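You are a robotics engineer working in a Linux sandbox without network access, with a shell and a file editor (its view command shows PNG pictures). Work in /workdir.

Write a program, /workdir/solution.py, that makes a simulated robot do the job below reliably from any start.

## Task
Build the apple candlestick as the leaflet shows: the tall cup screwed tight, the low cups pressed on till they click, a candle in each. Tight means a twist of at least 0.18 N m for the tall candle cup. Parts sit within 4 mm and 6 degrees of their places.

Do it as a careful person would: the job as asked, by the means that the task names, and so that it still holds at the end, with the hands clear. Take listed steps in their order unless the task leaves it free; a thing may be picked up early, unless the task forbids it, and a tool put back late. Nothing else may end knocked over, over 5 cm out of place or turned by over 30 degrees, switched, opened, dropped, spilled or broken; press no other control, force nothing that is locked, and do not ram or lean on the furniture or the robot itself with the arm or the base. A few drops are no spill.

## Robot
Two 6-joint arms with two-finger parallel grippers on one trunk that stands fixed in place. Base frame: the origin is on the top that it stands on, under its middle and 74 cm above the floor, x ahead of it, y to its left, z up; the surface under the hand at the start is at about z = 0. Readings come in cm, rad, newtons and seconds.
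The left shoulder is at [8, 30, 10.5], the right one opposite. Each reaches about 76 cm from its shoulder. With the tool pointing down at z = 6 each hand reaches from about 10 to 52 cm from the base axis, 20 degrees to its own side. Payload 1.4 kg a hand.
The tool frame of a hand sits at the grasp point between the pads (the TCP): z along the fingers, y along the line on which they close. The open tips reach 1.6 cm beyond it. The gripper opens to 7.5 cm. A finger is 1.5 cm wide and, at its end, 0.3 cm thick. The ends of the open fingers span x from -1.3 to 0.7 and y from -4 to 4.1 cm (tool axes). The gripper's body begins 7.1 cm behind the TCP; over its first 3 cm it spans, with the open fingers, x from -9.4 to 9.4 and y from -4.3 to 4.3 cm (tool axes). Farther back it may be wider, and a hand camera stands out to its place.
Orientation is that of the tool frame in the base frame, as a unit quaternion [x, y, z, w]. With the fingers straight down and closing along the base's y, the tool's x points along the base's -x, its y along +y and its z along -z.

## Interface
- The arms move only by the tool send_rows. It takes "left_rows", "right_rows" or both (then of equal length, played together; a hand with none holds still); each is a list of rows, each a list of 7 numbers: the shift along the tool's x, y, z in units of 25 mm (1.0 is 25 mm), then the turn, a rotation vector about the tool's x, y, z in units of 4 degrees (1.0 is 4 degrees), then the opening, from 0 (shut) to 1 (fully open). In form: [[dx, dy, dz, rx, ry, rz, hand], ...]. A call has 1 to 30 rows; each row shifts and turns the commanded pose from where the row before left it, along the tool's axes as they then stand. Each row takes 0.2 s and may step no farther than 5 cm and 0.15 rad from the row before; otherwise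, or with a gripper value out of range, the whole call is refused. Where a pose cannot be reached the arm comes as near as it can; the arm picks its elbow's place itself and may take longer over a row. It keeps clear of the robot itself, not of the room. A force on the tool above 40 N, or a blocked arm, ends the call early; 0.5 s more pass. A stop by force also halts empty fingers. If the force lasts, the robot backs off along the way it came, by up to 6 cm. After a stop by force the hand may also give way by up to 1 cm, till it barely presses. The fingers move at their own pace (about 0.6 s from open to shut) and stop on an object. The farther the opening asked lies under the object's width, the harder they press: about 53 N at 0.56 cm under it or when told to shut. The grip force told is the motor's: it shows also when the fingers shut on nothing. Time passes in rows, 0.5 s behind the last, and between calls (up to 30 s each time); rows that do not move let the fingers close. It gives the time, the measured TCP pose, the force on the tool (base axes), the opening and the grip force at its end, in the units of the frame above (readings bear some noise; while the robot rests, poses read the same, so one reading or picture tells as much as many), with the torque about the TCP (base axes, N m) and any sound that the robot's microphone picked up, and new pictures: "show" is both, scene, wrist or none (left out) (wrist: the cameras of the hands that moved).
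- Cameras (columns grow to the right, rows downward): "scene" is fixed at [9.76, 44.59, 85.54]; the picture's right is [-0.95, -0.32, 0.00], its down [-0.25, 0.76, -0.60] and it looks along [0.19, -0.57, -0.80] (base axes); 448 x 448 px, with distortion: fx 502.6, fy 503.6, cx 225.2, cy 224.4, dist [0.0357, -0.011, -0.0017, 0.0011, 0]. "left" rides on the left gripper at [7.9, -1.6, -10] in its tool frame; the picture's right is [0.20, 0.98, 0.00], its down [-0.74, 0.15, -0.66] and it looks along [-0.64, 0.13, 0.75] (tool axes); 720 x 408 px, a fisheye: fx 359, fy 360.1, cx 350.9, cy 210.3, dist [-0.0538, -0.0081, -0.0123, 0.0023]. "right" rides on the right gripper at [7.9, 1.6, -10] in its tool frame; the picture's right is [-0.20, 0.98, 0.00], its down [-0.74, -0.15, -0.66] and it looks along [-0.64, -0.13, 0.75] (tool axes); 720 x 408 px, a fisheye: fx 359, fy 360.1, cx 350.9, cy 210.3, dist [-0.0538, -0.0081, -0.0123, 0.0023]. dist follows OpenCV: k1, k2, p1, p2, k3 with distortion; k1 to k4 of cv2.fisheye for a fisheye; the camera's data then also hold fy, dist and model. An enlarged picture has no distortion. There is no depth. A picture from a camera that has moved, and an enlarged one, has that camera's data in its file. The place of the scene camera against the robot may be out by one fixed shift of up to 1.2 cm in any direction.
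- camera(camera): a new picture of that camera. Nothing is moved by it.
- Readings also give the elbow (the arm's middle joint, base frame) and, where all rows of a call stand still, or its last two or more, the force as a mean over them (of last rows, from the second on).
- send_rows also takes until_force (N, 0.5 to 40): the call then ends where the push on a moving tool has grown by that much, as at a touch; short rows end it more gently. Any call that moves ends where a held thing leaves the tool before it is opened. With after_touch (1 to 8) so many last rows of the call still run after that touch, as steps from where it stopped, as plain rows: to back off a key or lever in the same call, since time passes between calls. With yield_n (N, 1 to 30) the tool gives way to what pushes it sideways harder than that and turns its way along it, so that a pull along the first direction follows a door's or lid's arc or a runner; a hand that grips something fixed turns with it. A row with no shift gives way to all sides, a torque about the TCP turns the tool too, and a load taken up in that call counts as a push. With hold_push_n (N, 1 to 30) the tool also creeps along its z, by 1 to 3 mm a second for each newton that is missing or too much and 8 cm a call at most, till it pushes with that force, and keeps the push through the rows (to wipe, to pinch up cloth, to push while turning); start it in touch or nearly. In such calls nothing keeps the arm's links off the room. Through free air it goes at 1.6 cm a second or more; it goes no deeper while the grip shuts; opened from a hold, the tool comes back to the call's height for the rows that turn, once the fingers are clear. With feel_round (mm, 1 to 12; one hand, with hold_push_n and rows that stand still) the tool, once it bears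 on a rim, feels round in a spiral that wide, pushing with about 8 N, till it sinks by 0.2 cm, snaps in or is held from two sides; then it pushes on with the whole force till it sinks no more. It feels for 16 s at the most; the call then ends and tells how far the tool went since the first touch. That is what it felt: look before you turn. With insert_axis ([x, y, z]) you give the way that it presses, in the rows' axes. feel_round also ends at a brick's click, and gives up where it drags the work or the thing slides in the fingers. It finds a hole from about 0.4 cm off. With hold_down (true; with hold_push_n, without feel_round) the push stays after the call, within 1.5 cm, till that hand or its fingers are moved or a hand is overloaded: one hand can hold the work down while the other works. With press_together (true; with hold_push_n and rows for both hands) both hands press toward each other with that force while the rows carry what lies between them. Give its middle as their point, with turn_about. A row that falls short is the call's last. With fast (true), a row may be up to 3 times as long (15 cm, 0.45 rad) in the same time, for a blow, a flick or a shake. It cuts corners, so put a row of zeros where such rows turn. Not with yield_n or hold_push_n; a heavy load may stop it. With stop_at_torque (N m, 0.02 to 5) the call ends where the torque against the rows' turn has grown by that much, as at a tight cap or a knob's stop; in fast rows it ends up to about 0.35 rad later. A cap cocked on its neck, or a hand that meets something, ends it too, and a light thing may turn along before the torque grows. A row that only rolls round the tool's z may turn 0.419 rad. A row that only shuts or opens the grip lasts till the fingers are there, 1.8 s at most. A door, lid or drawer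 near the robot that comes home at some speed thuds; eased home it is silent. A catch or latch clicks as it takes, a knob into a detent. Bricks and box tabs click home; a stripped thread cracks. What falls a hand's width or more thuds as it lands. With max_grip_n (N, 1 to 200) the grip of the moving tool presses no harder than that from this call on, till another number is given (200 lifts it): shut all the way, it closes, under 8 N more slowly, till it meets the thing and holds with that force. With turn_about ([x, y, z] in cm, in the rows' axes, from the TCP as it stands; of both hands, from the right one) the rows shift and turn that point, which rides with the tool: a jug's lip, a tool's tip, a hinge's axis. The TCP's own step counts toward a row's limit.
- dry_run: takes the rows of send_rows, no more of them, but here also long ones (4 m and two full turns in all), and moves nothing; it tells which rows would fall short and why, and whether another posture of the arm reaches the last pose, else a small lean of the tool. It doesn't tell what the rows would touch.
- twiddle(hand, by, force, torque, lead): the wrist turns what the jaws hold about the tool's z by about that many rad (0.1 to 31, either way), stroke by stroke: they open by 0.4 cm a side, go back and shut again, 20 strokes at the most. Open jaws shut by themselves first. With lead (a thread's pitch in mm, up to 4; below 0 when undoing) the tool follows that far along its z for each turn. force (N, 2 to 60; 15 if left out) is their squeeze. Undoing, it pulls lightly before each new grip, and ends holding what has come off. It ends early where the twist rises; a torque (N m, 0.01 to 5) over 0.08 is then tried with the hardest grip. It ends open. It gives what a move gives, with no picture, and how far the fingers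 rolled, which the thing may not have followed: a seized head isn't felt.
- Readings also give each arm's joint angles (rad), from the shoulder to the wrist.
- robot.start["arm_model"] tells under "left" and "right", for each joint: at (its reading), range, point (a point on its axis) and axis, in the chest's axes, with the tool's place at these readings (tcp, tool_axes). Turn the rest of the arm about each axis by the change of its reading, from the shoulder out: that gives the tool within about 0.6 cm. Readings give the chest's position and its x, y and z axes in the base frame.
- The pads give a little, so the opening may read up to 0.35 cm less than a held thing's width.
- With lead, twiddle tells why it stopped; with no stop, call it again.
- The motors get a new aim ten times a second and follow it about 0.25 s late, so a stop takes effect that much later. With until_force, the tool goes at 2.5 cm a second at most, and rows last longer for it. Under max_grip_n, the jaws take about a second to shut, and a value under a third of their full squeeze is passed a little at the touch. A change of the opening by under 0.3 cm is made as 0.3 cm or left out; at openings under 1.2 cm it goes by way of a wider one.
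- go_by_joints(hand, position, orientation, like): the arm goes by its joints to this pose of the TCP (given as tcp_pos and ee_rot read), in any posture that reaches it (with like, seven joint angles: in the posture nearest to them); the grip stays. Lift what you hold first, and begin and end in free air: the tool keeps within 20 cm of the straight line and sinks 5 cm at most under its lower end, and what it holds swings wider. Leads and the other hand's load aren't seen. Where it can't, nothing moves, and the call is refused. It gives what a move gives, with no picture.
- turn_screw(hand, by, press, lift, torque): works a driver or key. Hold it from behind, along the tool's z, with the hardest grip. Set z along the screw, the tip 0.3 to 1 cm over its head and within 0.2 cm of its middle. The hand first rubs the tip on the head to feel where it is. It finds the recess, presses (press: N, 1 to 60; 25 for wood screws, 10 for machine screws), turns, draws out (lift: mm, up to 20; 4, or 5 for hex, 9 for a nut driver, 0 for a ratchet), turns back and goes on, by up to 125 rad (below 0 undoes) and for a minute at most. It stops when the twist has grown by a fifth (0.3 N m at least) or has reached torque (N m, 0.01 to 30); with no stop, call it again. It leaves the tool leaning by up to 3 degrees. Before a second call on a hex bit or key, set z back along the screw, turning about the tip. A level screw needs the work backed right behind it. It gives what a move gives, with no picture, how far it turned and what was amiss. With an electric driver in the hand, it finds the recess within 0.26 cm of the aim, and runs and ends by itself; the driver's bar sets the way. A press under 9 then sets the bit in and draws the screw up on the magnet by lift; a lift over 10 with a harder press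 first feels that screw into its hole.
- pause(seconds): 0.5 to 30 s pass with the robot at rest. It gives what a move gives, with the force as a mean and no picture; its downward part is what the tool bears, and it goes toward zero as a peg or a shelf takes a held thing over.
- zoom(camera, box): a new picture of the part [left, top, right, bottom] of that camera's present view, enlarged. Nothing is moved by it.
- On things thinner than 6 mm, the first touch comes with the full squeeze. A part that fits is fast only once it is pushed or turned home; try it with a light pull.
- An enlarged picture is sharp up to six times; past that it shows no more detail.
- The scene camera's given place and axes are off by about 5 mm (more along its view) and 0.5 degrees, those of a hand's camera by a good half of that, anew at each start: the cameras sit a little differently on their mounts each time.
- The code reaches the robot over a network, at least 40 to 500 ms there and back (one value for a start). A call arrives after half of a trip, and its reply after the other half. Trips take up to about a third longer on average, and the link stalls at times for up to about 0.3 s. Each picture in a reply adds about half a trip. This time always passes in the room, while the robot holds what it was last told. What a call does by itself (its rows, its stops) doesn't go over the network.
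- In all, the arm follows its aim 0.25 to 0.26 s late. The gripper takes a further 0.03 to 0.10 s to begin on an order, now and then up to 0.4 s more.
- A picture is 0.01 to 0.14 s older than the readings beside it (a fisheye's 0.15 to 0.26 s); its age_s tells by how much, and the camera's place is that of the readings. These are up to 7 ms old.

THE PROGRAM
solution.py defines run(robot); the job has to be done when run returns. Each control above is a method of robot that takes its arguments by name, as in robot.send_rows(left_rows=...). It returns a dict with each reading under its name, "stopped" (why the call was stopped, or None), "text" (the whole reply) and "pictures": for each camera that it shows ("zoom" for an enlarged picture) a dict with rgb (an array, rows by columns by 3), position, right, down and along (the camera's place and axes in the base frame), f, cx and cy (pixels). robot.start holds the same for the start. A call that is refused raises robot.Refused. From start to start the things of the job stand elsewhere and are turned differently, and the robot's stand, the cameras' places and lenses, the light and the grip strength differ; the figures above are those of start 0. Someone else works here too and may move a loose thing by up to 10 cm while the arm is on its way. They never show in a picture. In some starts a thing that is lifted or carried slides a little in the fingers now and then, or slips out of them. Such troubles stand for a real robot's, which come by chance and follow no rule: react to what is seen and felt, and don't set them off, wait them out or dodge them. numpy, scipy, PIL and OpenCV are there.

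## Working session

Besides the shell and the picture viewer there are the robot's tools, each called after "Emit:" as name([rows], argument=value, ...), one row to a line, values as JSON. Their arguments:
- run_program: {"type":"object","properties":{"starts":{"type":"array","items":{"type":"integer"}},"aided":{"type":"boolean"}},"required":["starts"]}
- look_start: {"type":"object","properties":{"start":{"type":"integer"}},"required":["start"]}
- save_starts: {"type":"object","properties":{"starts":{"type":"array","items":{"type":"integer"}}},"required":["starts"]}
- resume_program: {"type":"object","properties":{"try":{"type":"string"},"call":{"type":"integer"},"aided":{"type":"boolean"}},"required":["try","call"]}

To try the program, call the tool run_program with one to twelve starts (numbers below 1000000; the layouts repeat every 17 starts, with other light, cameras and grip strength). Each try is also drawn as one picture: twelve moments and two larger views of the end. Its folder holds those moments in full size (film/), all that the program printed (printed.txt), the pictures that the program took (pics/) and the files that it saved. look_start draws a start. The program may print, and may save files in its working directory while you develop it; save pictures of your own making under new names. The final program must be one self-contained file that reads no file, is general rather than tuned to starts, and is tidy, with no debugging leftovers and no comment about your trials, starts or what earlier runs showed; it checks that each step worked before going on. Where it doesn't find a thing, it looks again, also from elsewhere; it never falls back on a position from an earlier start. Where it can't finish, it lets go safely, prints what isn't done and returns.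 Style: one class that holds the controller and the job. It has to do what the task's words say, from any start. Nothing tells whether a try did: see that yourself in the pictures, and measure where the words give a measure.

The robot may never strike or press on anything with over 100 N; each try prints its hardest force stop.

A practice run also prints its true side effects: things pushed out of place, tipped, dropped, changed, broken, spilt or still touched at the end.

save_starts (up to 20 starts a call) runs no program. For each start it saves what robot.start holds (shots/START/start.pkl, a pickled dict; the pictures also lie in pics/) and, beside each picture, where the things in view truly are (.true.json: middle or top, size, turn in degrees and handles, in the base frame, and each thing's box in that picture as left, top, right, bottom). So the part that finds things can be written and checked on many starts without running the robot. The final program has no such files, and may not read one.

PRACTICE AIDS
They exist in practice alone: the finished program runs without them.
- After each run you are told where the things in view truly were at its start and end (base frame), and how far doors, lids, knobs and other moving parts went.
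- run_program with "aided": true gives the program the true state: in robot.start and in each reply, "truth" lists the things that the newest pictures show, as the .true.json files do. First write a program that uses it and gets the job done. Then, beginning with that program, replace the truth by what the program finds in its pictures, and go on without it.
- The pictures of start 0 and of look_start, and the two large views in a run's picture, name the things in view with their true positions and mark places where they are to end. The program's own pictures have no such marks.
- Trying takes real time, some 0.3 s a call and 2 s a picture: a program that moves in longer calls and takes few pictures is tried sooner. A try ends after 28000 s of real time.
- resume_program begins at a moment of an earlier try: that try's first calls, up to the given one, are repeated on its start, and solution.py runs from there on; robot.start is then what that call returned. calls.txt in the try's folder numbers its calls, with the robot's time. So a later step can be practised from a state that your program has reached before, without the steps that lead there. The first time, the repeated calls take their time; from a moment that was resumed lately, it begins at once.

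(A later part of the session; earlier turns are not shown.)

```bash
cd /workdir && cat src/35* src/40* src/50*
```

```text
# ---------------------------------------------------------------- ways to hold the parts

def symmetries(kind):
    """The turns about its axis that leave a part looking the same."""
    count = 2 if "bar" in kind else 24
    return pose(spin(Z, np.arange(count) * 2 * np.pi / count))


@lru_cache(None)
def grasps_for(kind):
    """Tool poses in the part's frame, each with the part's width there and how much it is disliked."""
    found, height = [], SHAPES[kind].height

    def add(leans, width, dislike, level=None, lowest=None, along=0.0, depth=0.7):
        for lean in np.array(leans) * DEG:
            turn, pad = leaning(0, lean), np.array([-0.05, 0, depth])
            hangs = -((FINGER_SOLIDS[0].points - pad) @ turn[2]).min()
            contact = [along, 0, lowest + hangs if level is None else level]
            found.append((pose(turn, contact - turn @ pad), width, dislike))

    if "bead" in kind:
        add(range(-180, 180, 6), 5.4, 0, level=2.7, depth=0.2)
    elif "bar" in kind:
        for along, dislike in ((0, 0), (-2.2, 0.2), (-4, 0.8)):
            add(range(-30, 61, 3), 2.8, dislike, lowest=0.3, along=along)
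        for (roll, width, back), lean in product([(90, 1.6, 1.1), (180, 2.8, 1.2), (270, 1.6, 1.1)], (-20, 0, 20, 40)):
            found.append((pose(spin(X, roll * DEG), 0.8 * Z) @ pose(leaning(0, lean * DEG), back * Z), width, 1))
    elif "cup" in kind:
        add(range(-50, 101, 5), 2.7, 0, lowest=height - 1.75)
        add(range(-180, 180, 10), 3.7, 3, level=height - 2.15, depth=0.5)
    else:
        for level, dislike in ((7.8, 0), (6.5, 0.1), (5.2, 0.3)):
            add(range(-30, 101, 6), 2.0, dislike, level=level, depth=0.3)
        for level, dislike in ((6.5, 1), (8.2, 2), (4.5, 2), (1.2, 3)):
            add(range(-150, 151, 12), 2.0, dislike, level=level, depth=1.0)
    if "cup" in kind or "bead" in kind:
        found += [(pose(spin(X, side * np.pi / 2), height / 2 * Z) @ pose(at=-0.4 * Z), height, 5) for side in (1, -1)]
    tools, widths, dislikes = map(np.array, zip(*found))
    return Record(tools=tools, widths=widths, dislikes=dislikes)


def resting_turns(part):
    """The ways to set a part down for a new grasp: its turn, how far it falls and how much that is disliked."""
    swings = spin(Z, np.arange(0, 180 if "bar" in part.kind else 360, 45) * DEG)
    if "bar" in part.kind:
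        turns = [(turn, 1.0 if roll else 0, 1.5 if roll else 0)
                 for roll in (0, 40, -40, 105, -105) for turn in swings @ spin(X, roll * DEG)]
        return turns + [(turn, 0, 1.5) for turn in swings @ part.pose[:3, :3] if turn[2, 2] < 0.5]
    lying = {"tall cup": 75, "low cup": 105, "candle": 90}.get(part.kind, 102)
    turns = [(turn, 0, 1.5) for turn in swings @ spin(Y, lying * DEG)] + [(np.eye(3), 0, 0.5 * (part.kind == "candle"))]
    if part.pose[2, 2] < -0.9:
        turns += [(turn, 0.5, 2.5) for turn in swings @ spin(Y, 120 * DEG)] + [(spin(Y, np.pi), 0, 1.5)]
    return turns


class Setback(Exception):
    """A step didn't work out; it may be tried again."""


class Impasse(Exception):
    """The job can't be finished."""


class CandlestickBuilder:
    """The controller of both arms, and the job."""

    def __init__(self, robot):
        self.robot = robot
        self.random = np.random.default_rng(0)
        self.arms = [Record(name=name, side=side, mount=CAMERA_MOUNT[name], lens=robot.start["pictures"][name],
                            errors=ERROR_MEAN, opening=1.0, command=None, sag=np.zeros(3), held=None, grip=None,
                            failed_tools=[])
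                     for name, side in SIDE.items()]
        self.parts = [make_part(kind, None) for kind in KIT]
        self.board, self.foot = self.parts[:2]
        self.level = None
        self.furniture = list(STAND)
        self.landmarks = np.zeros((0, 3))
        self.heard = ""
        self.setbacks = 0
        self.read(robot.start)

    # ------------------------------------------------------------ readings and motion

    def read(self, reply):
        for arm in self.arms:
            turn = Rotation.from_quat(reply[arm.name + "_ee_rot"]).as_matrix()
            arm.motors = inverse(arm.side, pose(turn, reply[arm.name + "_tcp_pos"]))
            arm.joint_readings = reply[arm.name + "_joint angles"]
            arm.width = reply[arm.name + "_gripper_width"]
            arm.force = np.array(reply[arm.name + "_contact_force"])
            arm.torque = np.array(reply[arm.name + "_torque"])
            self.update_arm(arm)
        return reply

    def update_arm(self, arm):
        arm.q = arm.motors + joint_error(arm.side, arm.motors, arm.errors)
        arm.tool = forward(arm.side, arm.q)
        if arm.held:
            arm.held.pose = arm.tool @ arm.grip

    def other(self, arm):
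        return self.arms[arm is self.arms[0]]

    def motors_for(self, arm, q):
        """The motors' angles at which the joints truly stand at q."""
        return q - joint_error(arm.side, q - arm.errors[:6], arm.errors)

    def mirrored(self, arm, q):
        """A posture of the right arm, for either arm."""
        return q * np.where([1, 0, 0, 0, 1, 1], -arm.side, 1)

    def take_command(self, arm):
        """Makes the commanded pose known again, by commanding the pose at which the hand is."""
        arm.command, arm.strain = arm.motors, np.zeros(6)
        tool = forward(arm.side, arm.motors)
        with suppress(self.robot.Refused):
            self.read(self.robot.go_by_joints(hand=arm.name, position=tool[:3, 3].tolist(), like=list(arm.joint_readings),
                                              orientation=Rotation.from_matrix(tool[:3, :3]).as_quat().tolist()))

    def play(self, arm, commands, rest=1, **options):
        """Sends one row for each set of motor angles, and some rows of rest."""
        if arm.command is None:
            self.take_command(arm)
        commands = np.clip(np.reshape(commands, (-1, 6)), JOINT_LOW + 0.01, JOINT_HIGH - 0.01)
        commands = np.vstack([arm.command, commands])
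        commands = np.vstack([commands] + [commands[-1]] * rest)
        while True:
            tools = forward(arm.side, commands)
            steps = inv(tools[:-1]) @ tools[1:]
            long = np.flatnonzero((norm(steps[:, :3, 3], axis=1) > 4.9) | (norm(rotvec(steps), axis=1) > 0.148))
            if not len(long):
                break
            commands = np.insert(commands, long + 1, (commands[long] + commands[long + 1]) / 2, axis=0)
        rows = np.c_[steps[:, :3, 3] / 2.5, rotvec(steps) / (4 * DEG), np.full(len(steps), arm.opening)]
        for chunk in np.array_split(rows, -(-len(rows) // 30)):
            reply = self.read(self.robot.send_rows(**{arm.name + "_rows": chunk.tolist()}, **options))
            self.heard += reply["text"]
            if reply["stopped"] or "out of reach" in reply["text"]:
                arm.command = None
                if reply["stopped"] or norm((forward(arm.side, arm.motors) - tools[-1])[:3, 3]) > 1.2:
                    raise Setback(f"the {arm.name} arm stopped short: {reply['stopped'] or 'out of reach'}")
                return
        arm.command = commands[-1]

    def follow(self, arm, path, pace=1.0, rest=1):
        """Leads the joints from where they are through the given true angles, allowing for friction."""
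        path = np.vstack([arm.motors, self.motors_for(arm, np.reshape(path, (-1, 6)))])
        lengths = norm(np.diff(path, axis=0) * [1.7, 1.7, 1.5, 1, 1, 1], axis=1)
        lengths = np.maximum(lengths, abs(np.diff(path, axis=0)).sum(1) * 0.9)
        marks = np.r_[0, np.cumsum(lengths + 1e-9)]
        count = int(marks[-1] / (0.11 * pace)) + 3
        speed = np.minimum(np.minimum(np.arange(count) + 1, count - np.arange(count)), 3)
        along = np.r_[0, np.cumsum(speed)] / speed.sum() * marks[-1]
        motors = np.stack([np.interp(along, marks, column) for column in path.T], 1)
        self.lead(arm, motors[1:], np.zeros(6), rest)

    def lead(self, arm, motors, strain, rest=1):
        """Commands the motors ahead of the given angles by their friction, and by a strain that makes the hand push."""
        if arm.command is None:
            self.take_command(arm)
        rise = int(abs(strain - arm.strain).sum() / 0.05) + 1
        motors = np.vstack([[arm.motors] * rise, motors])
        ahead, commands = arm.command - arm.strain - arm.motors, []
        for k, (before, after) in enumerate(zip(motors, motors[1:])):
            most = np.maximum(FRICTION_LAG, abs(ahead) - 0.01)
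            ahead = np.clip(ahead + 3 * (after - before), -most, most)
            commands.append(after + ahead + strain + (arm.strain - strain) * max(1 - (k + 1) / rise, 0))
        arm.strain = strain
        self.play(arm, commands, rest)

    def push(self, arm, tools, point, force, twist=0.0, rest=1):
        """Leads the tool through the poses, one a row, while it pushes down at a point and twists clockwise."""
        q = inverse(arm.side, tools)
        if not self.reachable(arm, q, -0.015).all():
            raise Setback(f"the {arm.name} arm can't push there")
        loads = -np.r_[force / 100 * Z, twist * Z] @ jacobian(arm.side, q[-1], point)
        self.lead(arm, self.motors_for(arm, q), loads / STIFFNESS, rest)

    def set_opening(self, arm, width, **options):
        opening = float(np.clip(width / 7.5, 0, 1))
        if opening != arm.opening:
            arm.opening = opening
            self.play(arm, [], rest=2, **options)

    # ------------------------------------------------------------ pictures

    def arm_solids(self, arm, q, width, camera=True):
        frames = link_frames(arm.side, q)
        solids = [moved([solid], frames[link])[0] for link, solid in ARM_SOLIDS]
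        for sign in (1, -1):
            solids += moved(FINGER_SOLIDS, frames[6] @ pose(np.diag([1, sign, 1]), sign * width / 2 * Y))
        return solids + (moved(CAMERA_SOLIDS, frames[6] @ arm.mount) if camera else [])

    def robot_bodies(self, postures):
        """Both arms as solids, as they stood when a picture was taken."""
        return [solid for arm, (motors, width, looking) in zip(self.arms, postures) for solid in
                self.arm_solids(arm, motors + joint_error(arm.side, motors, arm.errors), width, not looking)]

    def camera_pose(self, arm):
        return arm.tool @ camera_mount(arm.mount, arm.errors)

    def make_view(self, arm, rgb, f, centre, valid):
        postures = [(each.motors, each.width, each is arm) for each in self.arms]
        return Record(arm=arm, rgb=rgb, f=f, centre=np.array(centre, float), valid=valid, motors=arm.motors,
                      pose=self.camera_pose(arm), postures=postures, robot=self.robot_bodies(postures), maps={})

    def wide_view(self, arm):
        """The hand camera's whole picture, with its distortion taken out."""
        picture = self.robot.camera(camera=arm.name)["pictures"][arm.name]
        lens = np.array([[picture["f"], 0, picture["cx"]], [0, picture["fy"], picture["cy"]], [0, 0, 1]])
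        flat = np.array([[400.0, 0, 520], [0, 400, 380], [0, 0, 1]])
        maps = cv2.fisheye.initUndistortRectifyMap(lens, np.array(picture["dist"], float), np.eye(3), flat,
                                                   (1040, 660), cv2.CV_32FC1)
        rgb = cv2.remap(picture["rgb"], *maps, cv2.INTER_CUBIC)
        valid = cv2.remap(np.ones(picture["rgb"].shape[:2], np.uint8), *maps, cv2.INTER_NEAREST)
        valid &= cv2.circle(np.zeros_like(valid), (520, 380), 600, 1, -1)
        return self.make_view(arm, rgb, flat[0, 0], flat[:2, 2], cv2.erode(valid, np.ones((7, 7))))

    def close_view(self, arm, point, radius):
        """An enlarged picture of a ball of that radius round the point."""
        camera, lens = self.camera_pose(arm), arm.lens
        local = (point - camera[:3, 3]) @ camera[:3, :3]
        off_axis = angle_between(local, Z)
        bent = off_axis * (1 + np.dot(lens["dist"], off_axis ** np.array([2, 4, 6, 8])))
        pixel = unit(local[:2]) * bent * lens["f"] + [lens["cx"], lens["cy"]]
        half = max(lens["f"] * np.arctan(radius / norm(local)), 45)
        if half > 190 or off_axis + half / lens["f"] > 1.0:
            return self.wide_view(arm)
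        pixel = np.clip(pixel, half, np.array(lens["rgb"].shape[1::-1]) - half)
        corners = [int(round(value)) for value in np.r_[pixel - half, pixel + half]]
        picture = self.robot.zoom(camera=arm.name, box=corners)["pictures"]["zoom"]
        return self.make_view(arm, picture["rgb"], picture["f"], [picture["cx"], picture["cy"]],
                              np.ones(picture["rgb"].shape[:2], np.uint8))

    # ------------------------------------------------------------ calibration

    def features(self, view):
        """Rays and descriptors of the view's landmarks, leaving out the robot's arms."""
        grey = cv2.cvtColor(view.rgb, cv2.COLOR_RGB2GRAY)
        sift = cv2.SIFT_create(1800, contrastThreshold=0.015, enable_precise_upscale=True)
        found, words = sift.detectAndCompute(grey, cv2.erode(view.valid, np.ones((15, 15))))
        if not found:
            return np.zeros((0, 2)), np.zeros((0, 128), np.float32)
        rays = (np.array([point.pt for point in found]) - view.centre) / view.f
        far = apply(view.pose, 200 * np.c_[rays, np.ones(len(rays))])
        keep = ~hidden(view.pose[:3, 3], far, view.robot, grow=0.5)
        return rays[keep], np.sqrt(words / words.sum(1, keepdims=True))[keep]

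    def landmark_tracks(self, views):
        """Sightings (view, landmark, ray) of the landmarks that several views share."""
        features = [self.features(view) for view in views]
        parent = {}

        def root(key):
            while parent.setdefault(key, key) != key:
                key = parent[key]
            return key

        for i, j in combinations(range(len(views)), 2):
            (rays_i, words_i), (rays_j, words_j) = features[i], features[j]
            if min(len(rays_i), len(rays_j)) < 20:
                continue
            likeness = words_i @ words_j.T
            a, b = np.arange(len(rays_i)), likeness.argmax(1)
            best, mutual = likeness[a, b], likeness.argmax(0)[b] == a
            likeness[a, b] = 0
            good = mutual & (1 - best < 0.55 * (1 - likeness.max(1)))
            out_i = unit(np.c_[rays_i[a], np.ones(len(a))]) @ views[i].pose[:3, :3].T
            out_j = unit(np.c_[rays_j[b], np.ones(len(a))]) @ views[j].pose[:3, :3].T
            across = unit(np.cross(views[i].pose[:3, 3] - views[j].pose[:3, 3], out_i))
            good &= abs((across * out_j).sum(1)) < 0.25
            a, b = a[good], b[good]
            if len(a) < 14:
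                continue
            _, agree = cv2.findEssentialMat(rays_i[a], rays_j[b], np.eye(3), cv2.USAC_FAST, 0.999, 0.003)
            if agree is not None and agree.sum() >= 12:
                for k in np.flatnonzero(agree):
                    parent[root((i, a[k]))] = root((j, b[k]))
        groups = {}
        for key in list(parent):
            groups.setdefault(root(key), []).append(key)
        tracks = [group for group in groups.values() if 3 <= len(group) == len({i for i, _ in group})]
        return [(i, n, features[i][0][k]) for n, track in enumerate(tracks) for i, k in track]

    def camera_model(self, views, unknowns):
        """The views' camera poses and their derivatives by the scaled errors and joint plays."""
        count = len(ERROR_MEAN)
        poses, slopes = [], np.zeros((len(views), 6, len(unknowns)))
        for i, view in enumerate(views):
            own = np.r_[np.arange(count) + count * (view.arm.side < 0), 2 * count + 6 * i + np.arange(6)]
            trial = unknowns[own] + 1e-3 * np.eye(len(own) + 1, len(own), -1)
            errors = ERROR_MEAN + trial[:, :count] * ERROR_SPREAD
            q = view.motors + joint_error(view.arm.side, view.motors, errors) + trial[:, count:] * JOINT_PLAY
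            camera = forward(view.arm.side, q) @ camera_mount(view.arm.mount, errors)
            change = np.c_[rotvec(inv(camera[0]) @ camera[1:]), camera[1:, :3, 3] - camera[0, :3, 3]]
            slopes[i][:, own] = change.T / 1e-3
            poses.append(camera[0])
        return np.array(poses), slopes.reshape(-1, len(unknowns))

    def calibrate(self, views):
        """Bundle adjustment of both arms' errors. Tells whether the views were enough for it."""
        sightings = self.landmark_tracks(views)
        if len(sightings) < 300:
            return False
        seen_in, mark, rays = (np.array(column) for column in zip(*sightings))
        first = np.unique(mark, return_index=True)[1]
        marks = np.c_[rays[first], np.full(len(first), 0.02)]
        homes = np.array([view.pose for view in views])[seen_in[first]]
        home, count = homes[mark], len(ERROR_MEAN)
        unknowns = np.zeros(2 * count + 6 * len(views))

        def summed(index, values, size):
            out = np.zeros((size,) + values.shape[1:])
            np.add.at(out, index, values)
            return out

        for step in range(32):
            scale = max(0.0015, 0.1 * 0.78 ** step)
            poses, chain = self.camera_model(views, unknowns)
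            back = poses[seen_in, :3, :3].transpose(0, 2, 1)
            basis = back @ np.stack([home[:, :3, 0], home[:, :3, 1], home[:, :3, 3] - poses[seen_in, :3, 3]], 2)
            point = (basis @ marks[mark, :, None] + back @ home[:, :3, 2:3])[..., 0]
            point[:, 2] = np.maximum(point[:, 2], 0.05)
            miss = point[:, :2] / point[:, 2:] - rays
            weight = (1 + (miss ** 2).sum(1) / scale ** 2) ** (-0.5 if step < 20 else -1) / scale
            lens = projection_slope(point) * weight[:, None, None]
            by_mark = lens @ basis
            by_view = lens @ np.concatenate([skew(point), -back * marks[mark, 2, None, None]], 2)
            pull = (miss * weight[:, None])[:, :, None]
            mark_pull = summed(mark, (by_mark * pull).sum(1), len(marks))
            view_pull = summed(seen_in, (by_view * pull).sum(1), len(views))
            mark_give = inv(summed(mark, by_mark.transpose(0, 2, 1) @ by_mark, len(marks)) + np.diag([10, 10, 1e4]))
            view_hold = block_diag(*summed(seen_in, by_view.transpose(0, 2, 1) @ by_view, len(views)))
            link = np.zeros((len(views), len(marks), 6, 3))
            link[seen_in, mark] = by_view.transpose(0, 2, 1) @ by_mark
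            eased, link = (m.transpose(0, 2, 1, 3).reshape(6 * len(views), -1) for m in (link @ mark_give, link))
            hold = chain.T @ (view_hold - eased @ link.T) @ chain + np.eye(len(unknowns))
            change = -np.linalg.solve(hold, chain.T @ (view_pull.ravel() - eased @ mark_pull.ravel()) + unknowns)
            unknowns += change
            marks -= (mark_give @ (mark_pull + (link.T @ (chain @ change)).reshape(-1, 3))[:, :, None])[..., 0]
            marks[:, 2] = np.clip(marks[:, 2], -0.0005, 0.15)

        fits = norm(miss, axis=1) < 0.004
        for arm, found in zip(self.arms, unknowns[:2 * count].reshape(2, count)):
            arm.errors = ERROR_MEAN + found * ERROR_SPREAD
            self.update_arm(arm)
        for view, camera in zip(views, poses):
            view.pose, view.robot = camera, self.robot_bodies(view.postures)
        near = (np.bincount(mark, fits) >= 3) & (marks[:, 2] > 0.01)
        local = np.c_[marks[near, :2], np.ones(near.sum())] / marks[near, 2:]
        self.landmarks = apply(homes[near], local[:, None])[:, 0]
        doubt = np.sqrt(np.diag(inv(hold)))[:2 * count].reshape(2, count) * ERROR_SPREAD
        self.note("calib", len(marks), fits.mean(), np.bincount(seen_in, fits).astype(int), "doubt", doubt[:, :6] / DEG, doubt[:, 11:], "play", unknowns[2 * count:].reshape(-1, 6).std(0), *[(a.errors[:11] / DEG, a.errors[11:]) for a in self.arms])
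        return fits.mean() > 0.6 and doubt[:, :6].max() < 0.6 * DEG
```

```bash
cd /workdir && cat src/55* src/60* src/62*
```

```text
    # ------------------------------------------------------------ finding the parts

    def solids_of(self, ignore=(), only=None):
        """The known parts as solids."""
        return [solid for part in (self.parts if only is None else only)
                if part and part.pose is not None and not any(part is each for each in ignore)
                for solid in moved(part.shape.solids, part.pose)]

    def borne_by(self, base):
        return [part for part in self.parts if part.base is base]

    def built(self):
        return [self.foot] + [part for part in self.parts if part.done]

    def best_views(self, part, views, count):
        """Those views that show the part large, unhidden and from different sides."""
        points = apply(part.pose, part.shape.skin[::len(part.shape.skin) // 8])
        screens, middle = self.solids_of([part, *part.members]), middle_of(part)
        offsets = np.array([view.pose[:3, 3] - middle for view in views])
        worth = np.array([view.f * ((sample(view.valid, project(view, points[None])[0])[0] > 0)
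                                    & ~hidden(view.pose[:3, 3], points + 0.5 * Z, view.robot + screens)).mean() ** 2
                          for view in views]) / norm(offsets, axis=1)
        chosen = []
        while len(chosen) < count and worth.max() > 0:
            chosen.append(worth.argmax())
            worth *= np.minimum(0.3 + angle_between(offsets, offsets[chosen[-1]]), 1)
            worth[chosen] = 0
        return [views[k] for k in chosen]

    def best_fit(self, starts, views, ignore=()):
        """Fits a resting part from each of many poses, narrowing down to the best that neither floats nor sinks."""
        screens = self.solids_of(ignore)
        for steps, keep, shown in (([0.25, 0.16], 6, views[:3]), ([0.16, 0.1, 0.06, 0.04], 1, views)):
            for part in starts:
                level = 0.01 if part.kind in ("board", "foot") else 0.4
                fit(shown, [part], [[1, 1, 1, level, level, 0.4]], steps, screens, slack=0.1)
                part.score *= ramp(np.sort(part.scores * part.counts)[-2:][0], 4, 20)
                if level > 0.01:
                    gap = distance(apply(part.pose, part.shape.skin), screens + self.furniture).min()
                    part.score *= ramp(abs(gap), 1.4, 0.35)
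            starts = sorted(starts, key=lambda part: (0.25 - part.score) * part.counts.sum())[:keep]
        return starts[0]

    def search(self, kinds, views, count):
        """The best fits for parts of these kinds, which share a colour, where no known part is."""
        free = distance(np.dstack([GRID, np.full(GRID.shape[:2], 2.0)]), self.furniture, far=2.0) > 1.5
        for part in self.parts:
            if part.pose is not None and part.shape.colour == SHAPES[kinds[0]].colour:
                free &= norm(GRID - middle_of(part)[:2], axis=-1) > 2.8
        votes = colour_votes(views, self.solids_of([part for part in self.parts if part.kind != "candle"]))
        found = []
        for frame in likely_poses(kinds[0], votes, free, count + 2):
            guess = make_part(kinds[0], frame)
            shown = self.best_views(guess, views, 7)
            if len(shown) > 1:
                found.append(self.best_fit(variants(guess, kinds), shown))
        self.note("search", [(p.kind, middle_of(p), p.score) for p in found])
        return sorted(found, key=lambda part: -part.score)

    def find_missing(self, views):
        """Gives a pose to each part that has none and shows in the views."""
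        for family in SEARCH_ORDER:
            missing = [part for part in self.parts if part.kind in family and part.pose is None]
            kinds = [kind for kind in family if any(part.kind == kind for part in missing)]
            for found in self.search(kinds, views, len(missing)) if missing else []:
                taken = any(part.pose is not None and part.kind in family
                            and norm(middle_of(part) - middle_of(found)) < 2.4 for part in self.parts)
                vacant = [part for part in missing if part.kind == found.kind and part.pose is None]
                if vacant and not taken and found.score > 0.3:
                    if found.kind == "foot":
                        self.place_foot(found.pose, views)
                    else:
                        vacant[0].pose = found.pose
            if self.board.pose is None:
                break

    def place_foot(self, frame, views):
        """Notes where the foot stands. The first time that gives the table's level; later its load goes along."""
        if self.foot.last_pose is None:
            on_board = (abs((inv(self.board.pose) @ frame)[:2, 3]) < self.board.shape.corners.max(0)[:2]).all()
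            self.foot.pose, self.level = frame, frame[2, 3] - BOARD_TOP * on_board
            self.furniture[:1] = moved(STAND[:1], pose(at=self.level * Z))
            self.board.pose[2, 3] = self.level
        else:
            self.foot.pose = self.foot.last_pose
            self.relocate(self.foot, pose(self.foot.pose[:3, :3], frame[:3, 3]))
            self.align(self.best_views(combined(self.built()), views, 4), np.arange(0, 360, 10) * DEG)

    def leaflet_solid(self):
        """The room that the leaflet takes up, from the landmarks on its face."""
        marks = self.landmarks
        marks = marks[(marks[:, 2] > 3.5) & (marks[:, 2] < 28) & (marks[:, 0] > 35) & (marks[:, 0] < 80)]
        face = np.zeros(len(marks), bool)
        for a, b, c in marks[self.random.integers(len(marks), size=(200, 3))] if len(marks) else []:
            normal = unit(np.cross(b - a, c - a))
            if 0.2 < abs(normal[2]) < 0.8:
                face = max(face, abs((marks - a) @ normal) < 0.4, key=np.sum)
        if face.sum() < 30:
            return []
        centre = marks[face].mean(0)
        normal = np.linalg.svd(marks[face] - centre, full_matrices=False)[2][2]
        across = unit(np.cross(Z, normal))
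        rising = np.cross(normal, across) / np.cross(normal, across)[2]
        low, high = np.percentile((marks[face] - centre) @ across, [0.5, 99.5])
        corners = np.array([centre + side * across + (height - centre[2]) * rising
                            for side in (min(high - 41.5, low - 1), max(low + 41.5, high + 1)) for height in (-1, 27)])
        return [convex(np.vstack([corners, corners * [1, 1, 0]]))]

    # ------------------------------------------------------------ keeping clear

    def obstacles(self, arm, ignore=()):
        """What the arm has to keep clear of; a lost part may still be where it was."""
        other = self.other(arm)
        lost = [solid for part in self.lost_parts() if not any(part is each for each in ignore)
                for solid in moved(part.shape.solids, part.last_pose)]
        return self.furniture + lost + self.arm_solids(other, other.q, other.width) + self.solids_of([arm.held, *ignore])

    def parked_solids(self, arm):
        return self.arm_solids(arm, self.mirrored(arm, PARK), 0)

    def hand_balls(self, arm, widths, load=None):
        """For each opening, balls round the fingers, the camera and a load, in the tool's frame."""
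        finger = FINGER_BALLS + np.outer(widths, [0, 0.5, 0, 0])[:, None]
        fixed = np.c_[apply(arm.mount, CAMERA_BALLS[:, :3]), CAMERA_BALLS[:, 3]]
        fixed = np.tile(fixed if load is None else np.vstack([fixed, load]), (len(finger), 1, 1))
        return np.concatenate([finger, finger * [1, -1, 1, 1], fixed], 1)

    def load_balls(self, part, grip):
        return None if part is None else np.c_[apply(grip, part.shape.skin), np.zeros(len(part.shape.skin))]

    def clearance(self, arm, q, solids, width=None, load=None, far=3.0):
        """For each posture, the least gap (up to `far`) between the arm and the solids or its own upper arm."""
        q = np.reshape(q, (-1, 6))
        widths = np.broadcast_to(arm.width if width is None else width, len(q))
        if len(q) > 600:
            return np.concatenate([self.clearance(arm, q[k:k + 600], solids, widths[k:k + 600], load, far)
                                   for k in range(0, len(q), 600)])
        frames, hand = link_frames(arm.side, q), self.hand_balls(arm, widths, load)
        links = ARM_BALLS[:, 0].astype(int)
        centres = np.concatenate([apply(frames[:, links], ARM_BALLS[:, None, 1:4])[:, :, 0],
                                  apply(frames[:, 6], hand[..., :3])], 1)
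        radii = np.r_[ARM_BALLS[:, 4], hand[0, :, 3]]
        gap = np.full(len(frames), far)
        for group in (radii < 1.6, radii >= 1.6):
            gap = np.minimum(gap, (distance(centres[:, group], solids, far + radii[group].max()) - radii[group]).min(1))
        outer = np.r_[links >= 4, np.ones(hand.shape[1], bool)]
        for link, solid in ARM_SOLIDS[:2]:
            local = apply(inv(frames[:, link]), centres[:, outer])
            gap = np.minimum(gap, (distance(local, [solid], far + 5) - radii[outer]).min(1) - 0.7)
        return gap

    def reachable(self, arm, q, room=0.04):
        return joint_room(q - arm.errors[:6]) > room

    def route(self, arm, goal):
        """A short way through joint space that keeps clear of everything, or None."""
        solids, load = self.obstacles(arm), self.load_balls(arm.held, arm.grip)
        ends, weight = np.array([arm.q, goal]), np.array([35, 35, 30, 18, 15, 10])
        end_gaps = self.clearance(arm, ends, solids, load=load)
        if end_gaps[1] < -0.3:
            return None

        def free(q, want):
            away = norm((q[:, None] - ends) * weight, axis=2)
            need = np.minimum(want, (np.minimum(end_gaps, 0.6) - 0.15 + 0.12 * away).min(1))
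            return self.clearance(arm, q, solids, load=load) > need

        for count, spread, want in ((0, 0, 2.0), (120, 0.3, 2.0), (300, 0.5, 1.3), (500, 0.7, 0.8)):
            share = np.clip(self.random.uniform(-0.3, 1.3, (count, 1)), 0, 1)
            nodes = ends[0] + share * (ends[1] - ends[0])
            nodes += (self.mirrored(arm, PARK) - nodes) * self.random.uniform(0, 1.4 * spread, (count, 1))
            nodes += self.random.normal(0, spread, (count, 6)) * self.random.uniform(0.1, 1, (count, 1))
            nodes = np.vstack([ends, nodes[self.reachable(arm, nodes)]])
            nodes = nodes[free(nodes, want + 0.3)]
            length = norm((nodes[:, None] - nodes) * weight, axis=2) + 1e-3
            checked = set()
            for _ in range(250):
                before = dijkstra(length, indices=1, return_predecessors=True)[1]
                if before[0] < 0:
                    break
                way = [0]
                while way[-1] != 1:
                    way.append(before[way[-1]])
                for a, b in set(zip(way, way[1:])) - checked:
                    if free(np.linspace(nodes[a], nodes[b], int(length[a, b]) + 3), want).all():
                        checked.add((a, b))
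                    else:
                        length[a, b] = length[b, a] = 0
                if checked >= set(zip(way, way[1:])):
                    return nodes[way[1:]]
        return None

    def travel(self, arm, goal, rest=2):
        if not arm.held and arm.opening == 0 and arm.width > 0.7:
            self.set_opening(arm, arm.width + 1.3)
        path = self.route(arm, goal)
        if path is None:
            raise Setback(f"no clear way for the {arm.name} arm")
        arm.sag = np.zeros(3)
        self.follow(arm, path, pace=0.8 if arm.held else 1.0, rest=rest)
        if norm((arm.tool - forward(arm.side, goal))[:3, 3]) > 0.7:
            self.note("resync", (arm.tool - forward(arm.side, goal))[:3, 3], rest)
            arm.command = None

    def park(self, arm):
        if abs(arm.q - self.mirrored(arm, PARK)).max() > 0.05:
            self.travel(arm, self.mirrored(arm, PARK), rest=0)

    def park_both(self):
        for arm in sorted(self.arms, key=lambda each: each.tool[0, 3]):
            self.park(arm)

    def line(self, arm, start, end):
        """Postures along the straight way between two tool poses."""
        turn = rotvec(inv(start) @ end)
        share = np.linspace(0, 1, int(norm(end[:3, 3] - start[:3, 3]) / 0.7 + norm(turn) / 0.05) + 2)[1:, None]
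        return inverse(arm.side, pose(start[:3, :3] @ rot(share * turn), start[:3, 3] + share * (end - start)[:3, 3]))

    def glide(self, arm, end, pace=0.35, rest=1):
        path = self.line(arm, arm.tool, shifted(end, -arm.sag))
        if not self.reachable(arm, path, -0.015).all():
            raise Setback(f"the {arm.name} arm can't go straight there")
        self.follow(arm, path, pace, rest)

    def list_lookouts(self, arm):
        """Many postures of the arm, each with its camera's pose, to choose views from."""
        postures, cameras = [], []
        for _ in range(100):
            q = self.mirrored(arm, self.random.uniform(*LOOKOUT_RANGE, (3000, 6)))
            tools = forward(arm.side, q)
            keep = self.reachable(arm, q, 0.06) & (tools[:, 2, 3] > 4) & (tools[:, 2, 3] < 45) & (tools[:, 0, 3] > 2)
            postures.append(q[keep])
            cameras.append(tools[keep] @ camera_mount(arm.mount, arm.errors))
        arm.lookouts = np.concatenate(postures), np.concatenate(cameras, dtype=np.float32)

    def viewpoint(self, arm, targets, dislike, ignore=(), extra=()):
        """The best clear posture from which the arm's camera sees all target points, or None.

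        dislike(directions, distances) rates lines of sight, given from the targets to the camera.
        """
        q, cameras = arm.lookouts
        offset = cameras[:, :3, 3] - targets.mean(0)
        ray = -np.einsum("ni,nij->nj", unit(offset), cameras[:, :3, :3])
        usable = np.flatnonzero((ray[:, 2] > 0.84) & (ray[:, 1] > -0.40) & (ray[:, 1] < 0.05))
        cost = dislike(unit(offset[usable]), norm(offset[usable], axis=1)) + 0.1 * norm(q[usable] - arm.q, axis=1)
        solids, screens = self.obstacles(arm) + [*extra, *moved(extra, pose(at=-3 * Z))], self.obstacles(arm, ignore)
        load = self.load_balls(arm.held, arm.grip)
        for batch in np.array_split(np.argsort(cost)[:1200], 12):
            if not len(batch):
                break
            for k in batch[self.clearance(arm, q[usable[batch]], solids, load=load) > 2.3]:
                own = self.arm_solids(arm, q[usable[k]], arm.width if arm.held else 0, camera=False)
                eye = cameras[usable[k], :3, 3]
                if not (hidden(eye, targets, own, 0.5).any() or hidden(eye, targets, screens).any()):
                    return q[usable[k]]
        return None

    # ------------------------------------------------------------ close looks

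    def relocate(self, part, frame):
        """Gives the part a new pose; what it bears goes along."""
        for each in self.borne_by(part):
            self.relocate(each, frame @ inv(part.pose) @ each.pose)
        part.pose = frame

    def views_of(self, arm, targets, radius, count, elevation, ignore=(), extra=(), across=None):
        """Close views of the target points from different sides; the last one looks across a direction if given."""
        centre, sides, stops = targets.mean(0), [] if across is None else [across], []

        def dislike(directions, distances):
            alike = sum(abs(unit(directions * [1, 1, 0.3]) @ unit(side * [1, 1, 0.3])) ** 2 for side in sides[1 - count:])
            return 2 * alike + 2 * abs(np.arcsin(directions[:, 2]) - elevation) + abs(distances - 14 - radius) / 15

        for _ in range(count):
            q = self.viewpoint(arm, targets, dislike, ignore, extra)
            if q is not None:
                stops.insert(0, q)
                sides.append((forward(arm.side, q) @ arm.mount)[:3, 3] - centre)
        views = []
        for q in stops:
            self.travel(arm, q)
            self.set_opening(arm, 0)
            views.append(self.close_view(arm, centre, radius))
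        return views

    def nearest_arm(self, point):
        return self.arms[int(point[1] < 0)]

    def lose(self, part):
        part.last_pose, part.pose, part.base, part.done = part.pose, None, None, False
        raise Setback(f"the {part.kind} isn't where it was")

    def lost_parts(self):
        return [part for part in self.parts if part.pose is None and part.last_pose is not None]

    def inspect(self, part):
        """Looks closely at how a loose part lies."""
        middle = middle_of(part)
        near = self.nearest_arm(middle)
        for arm in (near, self.other(near)):
            self.park(self.other(arm))
            if views := self.views_of(arm, middle + ring(0.8, 0.5, 3), part.shape.radius + 1.5, 2, 45 * DEG, [part]):
                found = self.best_fit(variants(part, [part.kind]), views, [part])
                self.note("inspect", part.kind, found.scores, middle_of(found) - middle, "tilt", angle_between(found.pose[:3, 2], Z) / DEG); self.draw(views, [found])
                if found.score < 0.35:
                    self.lose(part)
                part.pose = found.pose
                return

    def track(self, views, parts, spreads, slack=0.2, coarsest=0.16, guesses=7):
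        """Copies of the parts, fitted to the views from their known poses and from some poses near by."""
        screens, tries = self.solids_of([each for part in parts for each in (part, *part.members)]), []
        for first, scatter in [(coarsest, 0), (coarsest / 2, 0)] + [(coarsest / 2, 0.6)] * guesses:
            copies = [copy_of(part, part.pose) for part in parts]
            result = fit(views, copies, spreads, [first, *np.geomspace(first, 0.02, 5)], screens, slack,
                         self.random.normal(0, scatter, 6 * len(parts)))
            tries.append((copies, result))
        copies, result = max(tries, key=lambda each: sum(part.score for part in each[0]) - 0.004 * each[1].surprise)
        self.note("track", *[(p.kind, p.score, p.scores, p.counts.astype(int), middle_of(p) - middle_of(o), rotvec(p.pose @ inv(o.pose)) / DEG) for p, o in zip(copies, parts)]); self.draw(result.views, copies, screens)
        return copies

    def seated(self, part):
        """The part's pose if it were right on its seat, turned about its axis as it is."""
        seat = part.base.pose @ shifted(part.place.seat, -part.place.drop * Z)
        return seat @ pose(spin(Z, heading((inv(seat) @ part.pose)[:3, 0])))

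    def align(self, views, turns):
        """Finds how the candlestick stands, trying it turned by each angle, and how each bar is turned on its post."""
        for part in self.built()[1:]:
            self.relocate(part, self.seated(part))
        whole = combined(self.built())
        found = self.best_fit([copy_of(whole, whole.pose @ pose(spin(Z, turn))) for turn in turns], views, whole.members)
        self.note("align", found.scores, (found.pose - whole.pose)[:3, 3], rotvec(inv(whole.pose) @ found.pose) / DEG)
        if found.score < 0.2:
            self.lose(self.foot)
        self.relocate(self.foot, found.pose)
        for bar in self.of_kind("long bar", "short bar"):
            if bar.done:
                seen, = self.track(views, [bar], [[0.1, 0.1, 0.1, 0.005, 0.005, 0.1]], coarsest=0.25)
                self.relocate(bar, self.seated(seen if seen.score > 0.25 else bar))
        self.note("  aligned"); self.draw(views, [combined(self.built())])
```

```bash
cd /workdir && cat src/65* src/70*
```

```text
    # ------------------------------------------------------------ planning grasps

    def holds(self, arm, part, place, grasps, slack=0.0):
        """Rates the grasps for the part at a place. Gives their costs, and for each how the hand comes and goes.

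        The place tells the part's pose, how far it rises straight up from there, and what it rests on.
        The fingers may seem to cut into these by the slack.
        """
        tools = place.pose @ symmetries(part.kind) @ grasps.tools[:, None]
        kind, turn = np.nonzero(self.reachable(arm, inverse(arm.side, tools)) & (tools[..., 2, 2] < 0.3))
        costs, ways = np.full(len(tools), np.inf), {}
        close = self.furniture[:1] + moved(part.shape.solids, place.pose) + self.solids_of(only=[self.board, *place.bases])
        squat = [each for each in self.of_kind(*STACK, "low cup") if each is not part and not each.base]
        things = (self.furniture[1:] + self.solids_of([part, self.board, *place.bases, *squat])
                  + shrunk(self.solids_of(only=squat), place.squeeze) + self.parked_solids(self.other(arm)))
        if len(kind):
            above = self.clearance(arm, inverse(arm.side, tools[kind, turn]), close, grasps.widths[kind] + 1.1, far=0.5)
            kind, turn = kind[above > 0.08 - slack], turn[above > 0.08 - slack]
        if not len(kind):
            return costs, ways
        tools, widths = tools[kind, turn], grasps.widths[kind]

        def sweep(way, width, shares):
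            q = inverse(arm.side, shifted(tools[:, None], way[:, None] * shares[:, None]))
            room = joint_room(q - arm.errors[:6]).min(1)
            q, width = np.nan_to_num(q), np.repeat(width, len(shares))
            gap, own = (self.clearance(arm, q, solids, width, far=2.0).reshape(len(q), -1) for solids in (things, close))
            cost = (0.5 / np.maximum(gap.min(1), 0.01)) ** 2 + 0.1 / np.maximum(room, 0.01)
            return np.where((room > 0.035) & (gap.min(1) > 0.1) & (own.min(1) > 0.05 - slack), cost, np.inf), gap, own

        up, back = np.tile(Z, (len(tools), 1)), -tools[:, :3, 2]
        total = sweep(place.rise * up, widths + 1.1, np.linspace(0, 1, int(place.rise / 2) + 2))[0]
        exits = 5.5 * unit(np.array([up, back, back * [1, 1, 0.3]]))
        rated = [sweep(way, widths + 1.1, np.linspace(0, 1, 4)) for way in exits]
        leaving = np.array([cost + np.maximum(1.5 - np.minimum(gap, own)[:, -1], 0) for cost, gap, own in rated])
        total = total + leaving.min(0) + grasps.dislikes[kind] + place.steep * angle_between(back, Z)
        for tool in arm.failed_tools:
            total += 4 * (norm((tools - tool)[:, :3, 3], axis=1) < 3) * ramp(norm(rotvec(inv(tool) @ tools), axis=1), 0.8, 0)
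        clear = np.zeros((len(costs), 24), bool)
        clear[kind, turn] = total < np.inf
        strokes = np.cumprod([clear[kind, turn - k] for k in range(1, 13)], axis=0).sum(0) * 15 * DEG
        total = total + place.threaded * 6 / (strokes + 0.1)
        for k in np.argsort(-total):
            if total[k] < np.inf:
                best = leaving[:, k].argmin()
                costs[kind[k]] = total[k]
                ways[kind[k]] = Record(tool=tools[k], way=exits[best, k], width=widths[k], stroke=strokes[k],
                                       opening=min(widths[k] + 0.55 + np.clip(rated[best][1][k].min(), 0.3, 1.6), 7.5))
        return costs, ways

    def room_over(self, spots, part):
        """How much room the part and a hand above it would have at each spot."""
        things = self.furniture[1:] + self.solids_of([part, self.board])
        return np.min([distance(spots + height * Z, things, 20.0) for height in (0.7, 2.5, 8, 14)], axis=0)

    def spare_places(self, part):
        """Free places on the board or the table where the part can be set down for a new grasp."""
        cells = GRID[::6, ::6].reshape(-1, 2)
        cells = cells[(cells[:, 0] > 13) & (cells[:, 0] < 42) & (abs(cells[:, 1]) < 42)]
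        local = abs(apply(inv(self.board.pose), np.c_[cells, np.zeros(len(cells))]))[:, :2]
        outside = (local - self.board.shape.corners.max(0)[:2]).max(1)
        spots = np.c_[cells, self.level + BOARD_TOP * (outside < 0)]
        room = self.room_over(spots, part)
        usable = (room > part.shape.radius + 1.5) & (abs(outside) > part.shape.radius + 0.5)
        worth = np.where(usable, np.minimum(room, 9) + 0.5 * np.minimum(abs(outside), 6)
                         - 0.2 * norm(cells - [26, 0], axis=1), -np.inf)
        places = []
        for _ in range(4):
            if worth.max() > -np.inf:
                spot = spots[worth.argmax()]
                worth[norm(spots - spot, axis=1) < 13] = -np.inf
                for turn, fall, dislike in resting_turns(part):
                    offset = [*(turn @ part.shape.middle)[:2], (part.shape.corners @ turn[2]).min() - fall]
                    places.append(make_place(pose(turn, spot - offset), dislike=6 + dislike))
        if part.kind == "candle":
            places += [make_place(holder.pose, holder, 1.8, dislike=6) for holder in self.of_kind("holder")
                       if distance(holder.pose[None, :3, 3] + 3.5 * Z, self.solids_of([part]))[0] > 1]
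        return places

    def plan_move(self, part, goals, lift=3.2, squeeze=0.0):
        """The first move of the cheapest way to one of the goals, by way of spare places if need be.

        The part has to have room to rise by the lift.
        """
        grasps = grasps_for(part.kind)
        holder = next((each for each in self.of_kind("holder") if norm((each.pose - part.pose)[:3, 3]) < 1.5), None)
        places = [make_place(part.pose, holder), *goals]
        places[0].rise, places[0].squeeze = 3.2 if holder else lift, squeeze
        rated, aim = [], slice(1, 1 + len(goals))
        for enough in (12, np.inf):
            rated += [[self.holds(arm, part, place, grasps) for arm in self.arms] for place in places[len(rated):]]
            costs = np.array([np.concatenate([cost for cost, _ in both]) for both in rated])
            costs += self.random.uniform(0, 0.5 * self.setbacks, costs.shape[1])
            moves = (costs[:, None] + costs).min(2) + [place.dislike for place in places]
            total, before = dijkstra(np.nan_to_num(moves, posinf=0), indices=0, return_predecessors=True)
            if total[aim].min() < enough:
                way = [1 + total[aim].argmin()]
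                while before[way[-1]]:
                    way.append(before[way[-1]])
                side, kind = divmod((costs[0] + costs[way[-1]]).argmin(), len(grasps.tools))
                return Record(part=part, arm=self.arms[side], hold=rated[0][side][1][kind], place=places[way[-1]],
                              lift=places[0].rise, cost=total[aim].min())
            if costs[0].min() == np.inf:
                break
            places += self.spare_places(part)
        return None

    def plan_cramped_move(self, part, goals):
        """A move with room to spare if there is one, or else with a low lift or a squeeze."""
        moves = (self.plan_move(part, goals, lift, squeeze) for squeeze, lift in product((0, 0.4), (3.2, 0.9)))
        return next(filter(None, moves), None)

    def make_room(self, part):
        """A move that takes away the nearest loose neighbour of a part that can't be got at."""
        def gap(point):
            return distance(point[None], self.solids_of(only=[part]), far=20.0)[0]

        loose = [each for each in self.of_kind(*KIT[2:]) if each is not part and each.pose is not None and not each.done]
        for each in sorted(loose, key=lambda each: gap(middle_of(each))):
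            places = [place for place in self.spare_places(each) if gap(place.pose[:3, 3]) > 13]
            if gap(middle_of(each)) < 11.5 and places and (move := self.plan_cramped_move(each, places)):
                return move
        return None

    def plan_shove(self, part):
        """An arm and its tool's poses, to push the part with shut fingers to where it has more room; or None."""
        skin, own = apply(part.pose, part.shape.skin), self.solids_of(only=[part])
        things, spot = self.furniture + self.solids_of([part]), np.r_[middle_of(part)[:2], skin[:, 2].min()]
        turns = np.array([leaning(*np.array(angles) * DEG)
                          for angles in product(range(0, 360, 20), range(0, 75, 12), range(-90, 181, 90))])
        ways = ring(6, 0, 24)
        worth = (np.minimum(self.room_over(spot + ways, part), 9) - 0.15 * norm(spot + ways - 26 * X, axis=1)
                 + self.random.uniform(0, 1, len(ways)))
        for way in ways[np.argsort(-worth)[:16]]:
            if distance(skin + 0.5 * Z + np.linspace(0.2, 1, 5)[:, None, None] * way, things).min() < 0:
                continue
            behind = spot + 0.9 * Z - np.linspace(2, 0, 50)[:, None] * way
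            tip = behind[max(np.argmax(distance(behind, own) < 1.2) - 1, 0)]
            tools = pose(turns, tip - turns @ (1.4 * Z))
            stops = np.stack([tools @ pose(at=-5 * Z), tools, shifted(tools, 0.6 * way), shifted(tools, 1.2 * way),
                              shifted(tools, 1.1 * way) @ pose(at=-5 * Z)], 1)
            for arm in sorted(self.arms, key=lambda each: -each.side * spot[1]):
                q, around = inverse(arm.side, stops), things + self.parked_solids(self.other(arm))
                usable = np.flatnonzero(self.reachable(arm, q).all(1))
                if len(usable):
                    gap = np.minimum(self.clearance(arm, q[usable], around, 0).reshape(-1, 5).min(1),
                                     self.clearance(arm, q[usable, :2], own, 0).reshape(-1, 2).min(1))
                    if gap.max() > 0.25:
                        return arm, stops[usable[gap.argmax()]]
        return None

    # ------------------------------------------------------------ handling

    def settle(self, arm, tool, tolerance, point=np.zeros(3)):
        """Glides to a pose and tries a few times to get a point of the tool within the tolerance."""
        for attempt in range(5):
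            self.glide(arm, tool, pace=0.25)
            miss = (apply(arm.tool, [point]) - apply(tool, [point]))[0]
            self.note("  settle", miss)
            if attempt == 0 and norm(miss) > 0.55:
                self.take_command(arm)
            else:
                arm.sag = np.clip(arm.sag + miss * [0.3, 0.3, 0.7], -0.8, [0.8, 0.8, 0.3])
            if norm(miss * [1, 1, 0.5]) < tolerance:
                break

    def grasp(self, arm, part, hold):
        """Takes hold of the part, correcting the grasp by sight on the way in."""
        self.park(self.other(arm))
        arm.failed_tools.append(hold.tool)
        grip = inv(hold.tool) @ part.pose
        self.set_opening(arm, hold.opening)
        self.travel(arm, inverse(arm.side, shifted(hold.tool, hold.way)))
        turns = {"bead": [0.02] * 3, "bar": [0.01, 0.01, 0.1], "cup": [0.05] * 3, "candle": [0.02] * 3}[part.kind.split()[-1]]
        for share, spread in ((0.45, 0.6), (0, 0.25)):
            view = self.close_view(arm, middle_of(part), part.shape.radius + 2)
            seen, = self.track([view], [part], [[spread, spread, 0.3 * spread] + turns], slack=0.01, coarsest=0.4 * spread)
            if seen.score > 0.3:
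                part.pose = seen.pose
            elif share:
                self.lose(part)
            self.settle(arm, shifted(part.pose @ inv(grip), share * hold.way), 0.18 + 0.4 * share)
        self.set_opening(arm, 0)
        self.note("gripped", arm.width, hold.width)
        if abs(arm.width - hold.width + 0.1) > 0.4:
            self.let_go(arm, hold)
            raise Setback(f"the fingers missed the {part.kind}")
        arm.held, arm.grip = part, inv(arm.tool) @ part.pose
        arm.failed_tools.pop()

    def check_hold(self, arm):
        """Notices if the fingers have shut on nothing. A part that was over its base may have fallen onto that."""
        self.play(arm, [], rest=4)
        if arm.held and arm.width < 0.7:
            part, arm.held = arm.held, None
            if part.base:
                raise Setback(f"the {part.kind} slipped out over its place")
            part.pose = shifted(part.pose, (2 - middle_of(part)[2]) * Z)
            self.lose(part)

    def check_grip(self, arm):
        """Sees how the held part sits in the fingers."""
        self.check_hold(arm)
        part = arm.held
        view = self.close_view(arm, middle_of(part), part.shape.radius + 1.5)
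        for spread, least in ((0.3, 0.3), (0.9, 0.4)):
            seen, = self.track([view], [part], [[spread] * 3 + [0.4 * spread] * 3], slack=0.01, coarsest=0.5 * spread)
            if seen.score > least and seen.counts.sum() > 30:
                part.pose, arm.grip = seen.pose, inv(arm.tool) @ seen.pose
                break

    def let_go(self, arm, hold=None):
        """Opens the hand and backs it off the way that the hold tells, or else upward."""
        hold = hold or Record(tool=arm.tool, way=3 * Z, opening=arm.width + 1.3)
        arm.held = None
        self.set_opening(arm, hold.opening)
        self.glide(arm, arm.tool @ pose(at=hold.way @ hold.tool[:3, :3]), rest=0)

    def hold_at(self, arm, place):
        """How the hand puts its part at the place, given how it really holds it."""
        grasp = Record(tools=inv(arm.grip)[None], widths=np.array([arm.width + 0.1]), dislikes=np.zeros(1))
        costs, ways = self.holds(arm, arm.held, place, grasp, slack=min(0.25 + 0.1 * arm.held.tries, 1.0))
        return costs[0], ways.get(0)

    def set_down(self, arm, place, hold):
        """Puts the held part on the board or the table. It may roll there, so it counts as lost."""
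        part = arm.held
        self.travel(arm, inverse(arm.side, shifted(hold.tool, place.rise * Z)))
        self.settle(arm, shifted(hold.tool, 0.7 * Z), 0.3)
        self.glide(arm, shifted(hold.tool, -0.2 * Z), pace=0.1)
        self.note("set down", (arm.tool - hold.tool)[:3, 3], arm.force)
        part.last_pose, part.pose = part.pose, None
        self.let_go(arm, hold)

    def shove(self, part):
        """Pushes a part that can't be grasped where it lies. After that it counts as lost."""
        arm, stops = self.plan_shove(part) or (None, None)
        if not arm:
            raise Setback(f"the {part.kind} can't be got at")
        self.note("shove", arm.name, stops[1][:3, 3], stops[3][:3, 3], stops[1][:3, 2])
        self.park_both()
        self.set_opening(arm, 0)
        self.travel(arm, inverse(arm.side, stops[0]))
        part.last_pose, part.pose = shifted(part.pose, 0.8 * (stops[3] - stops[1])[:3, 3]), None
        for stop in stops[1:]:
            self.glide(arm, stop, pace=0.15)
```

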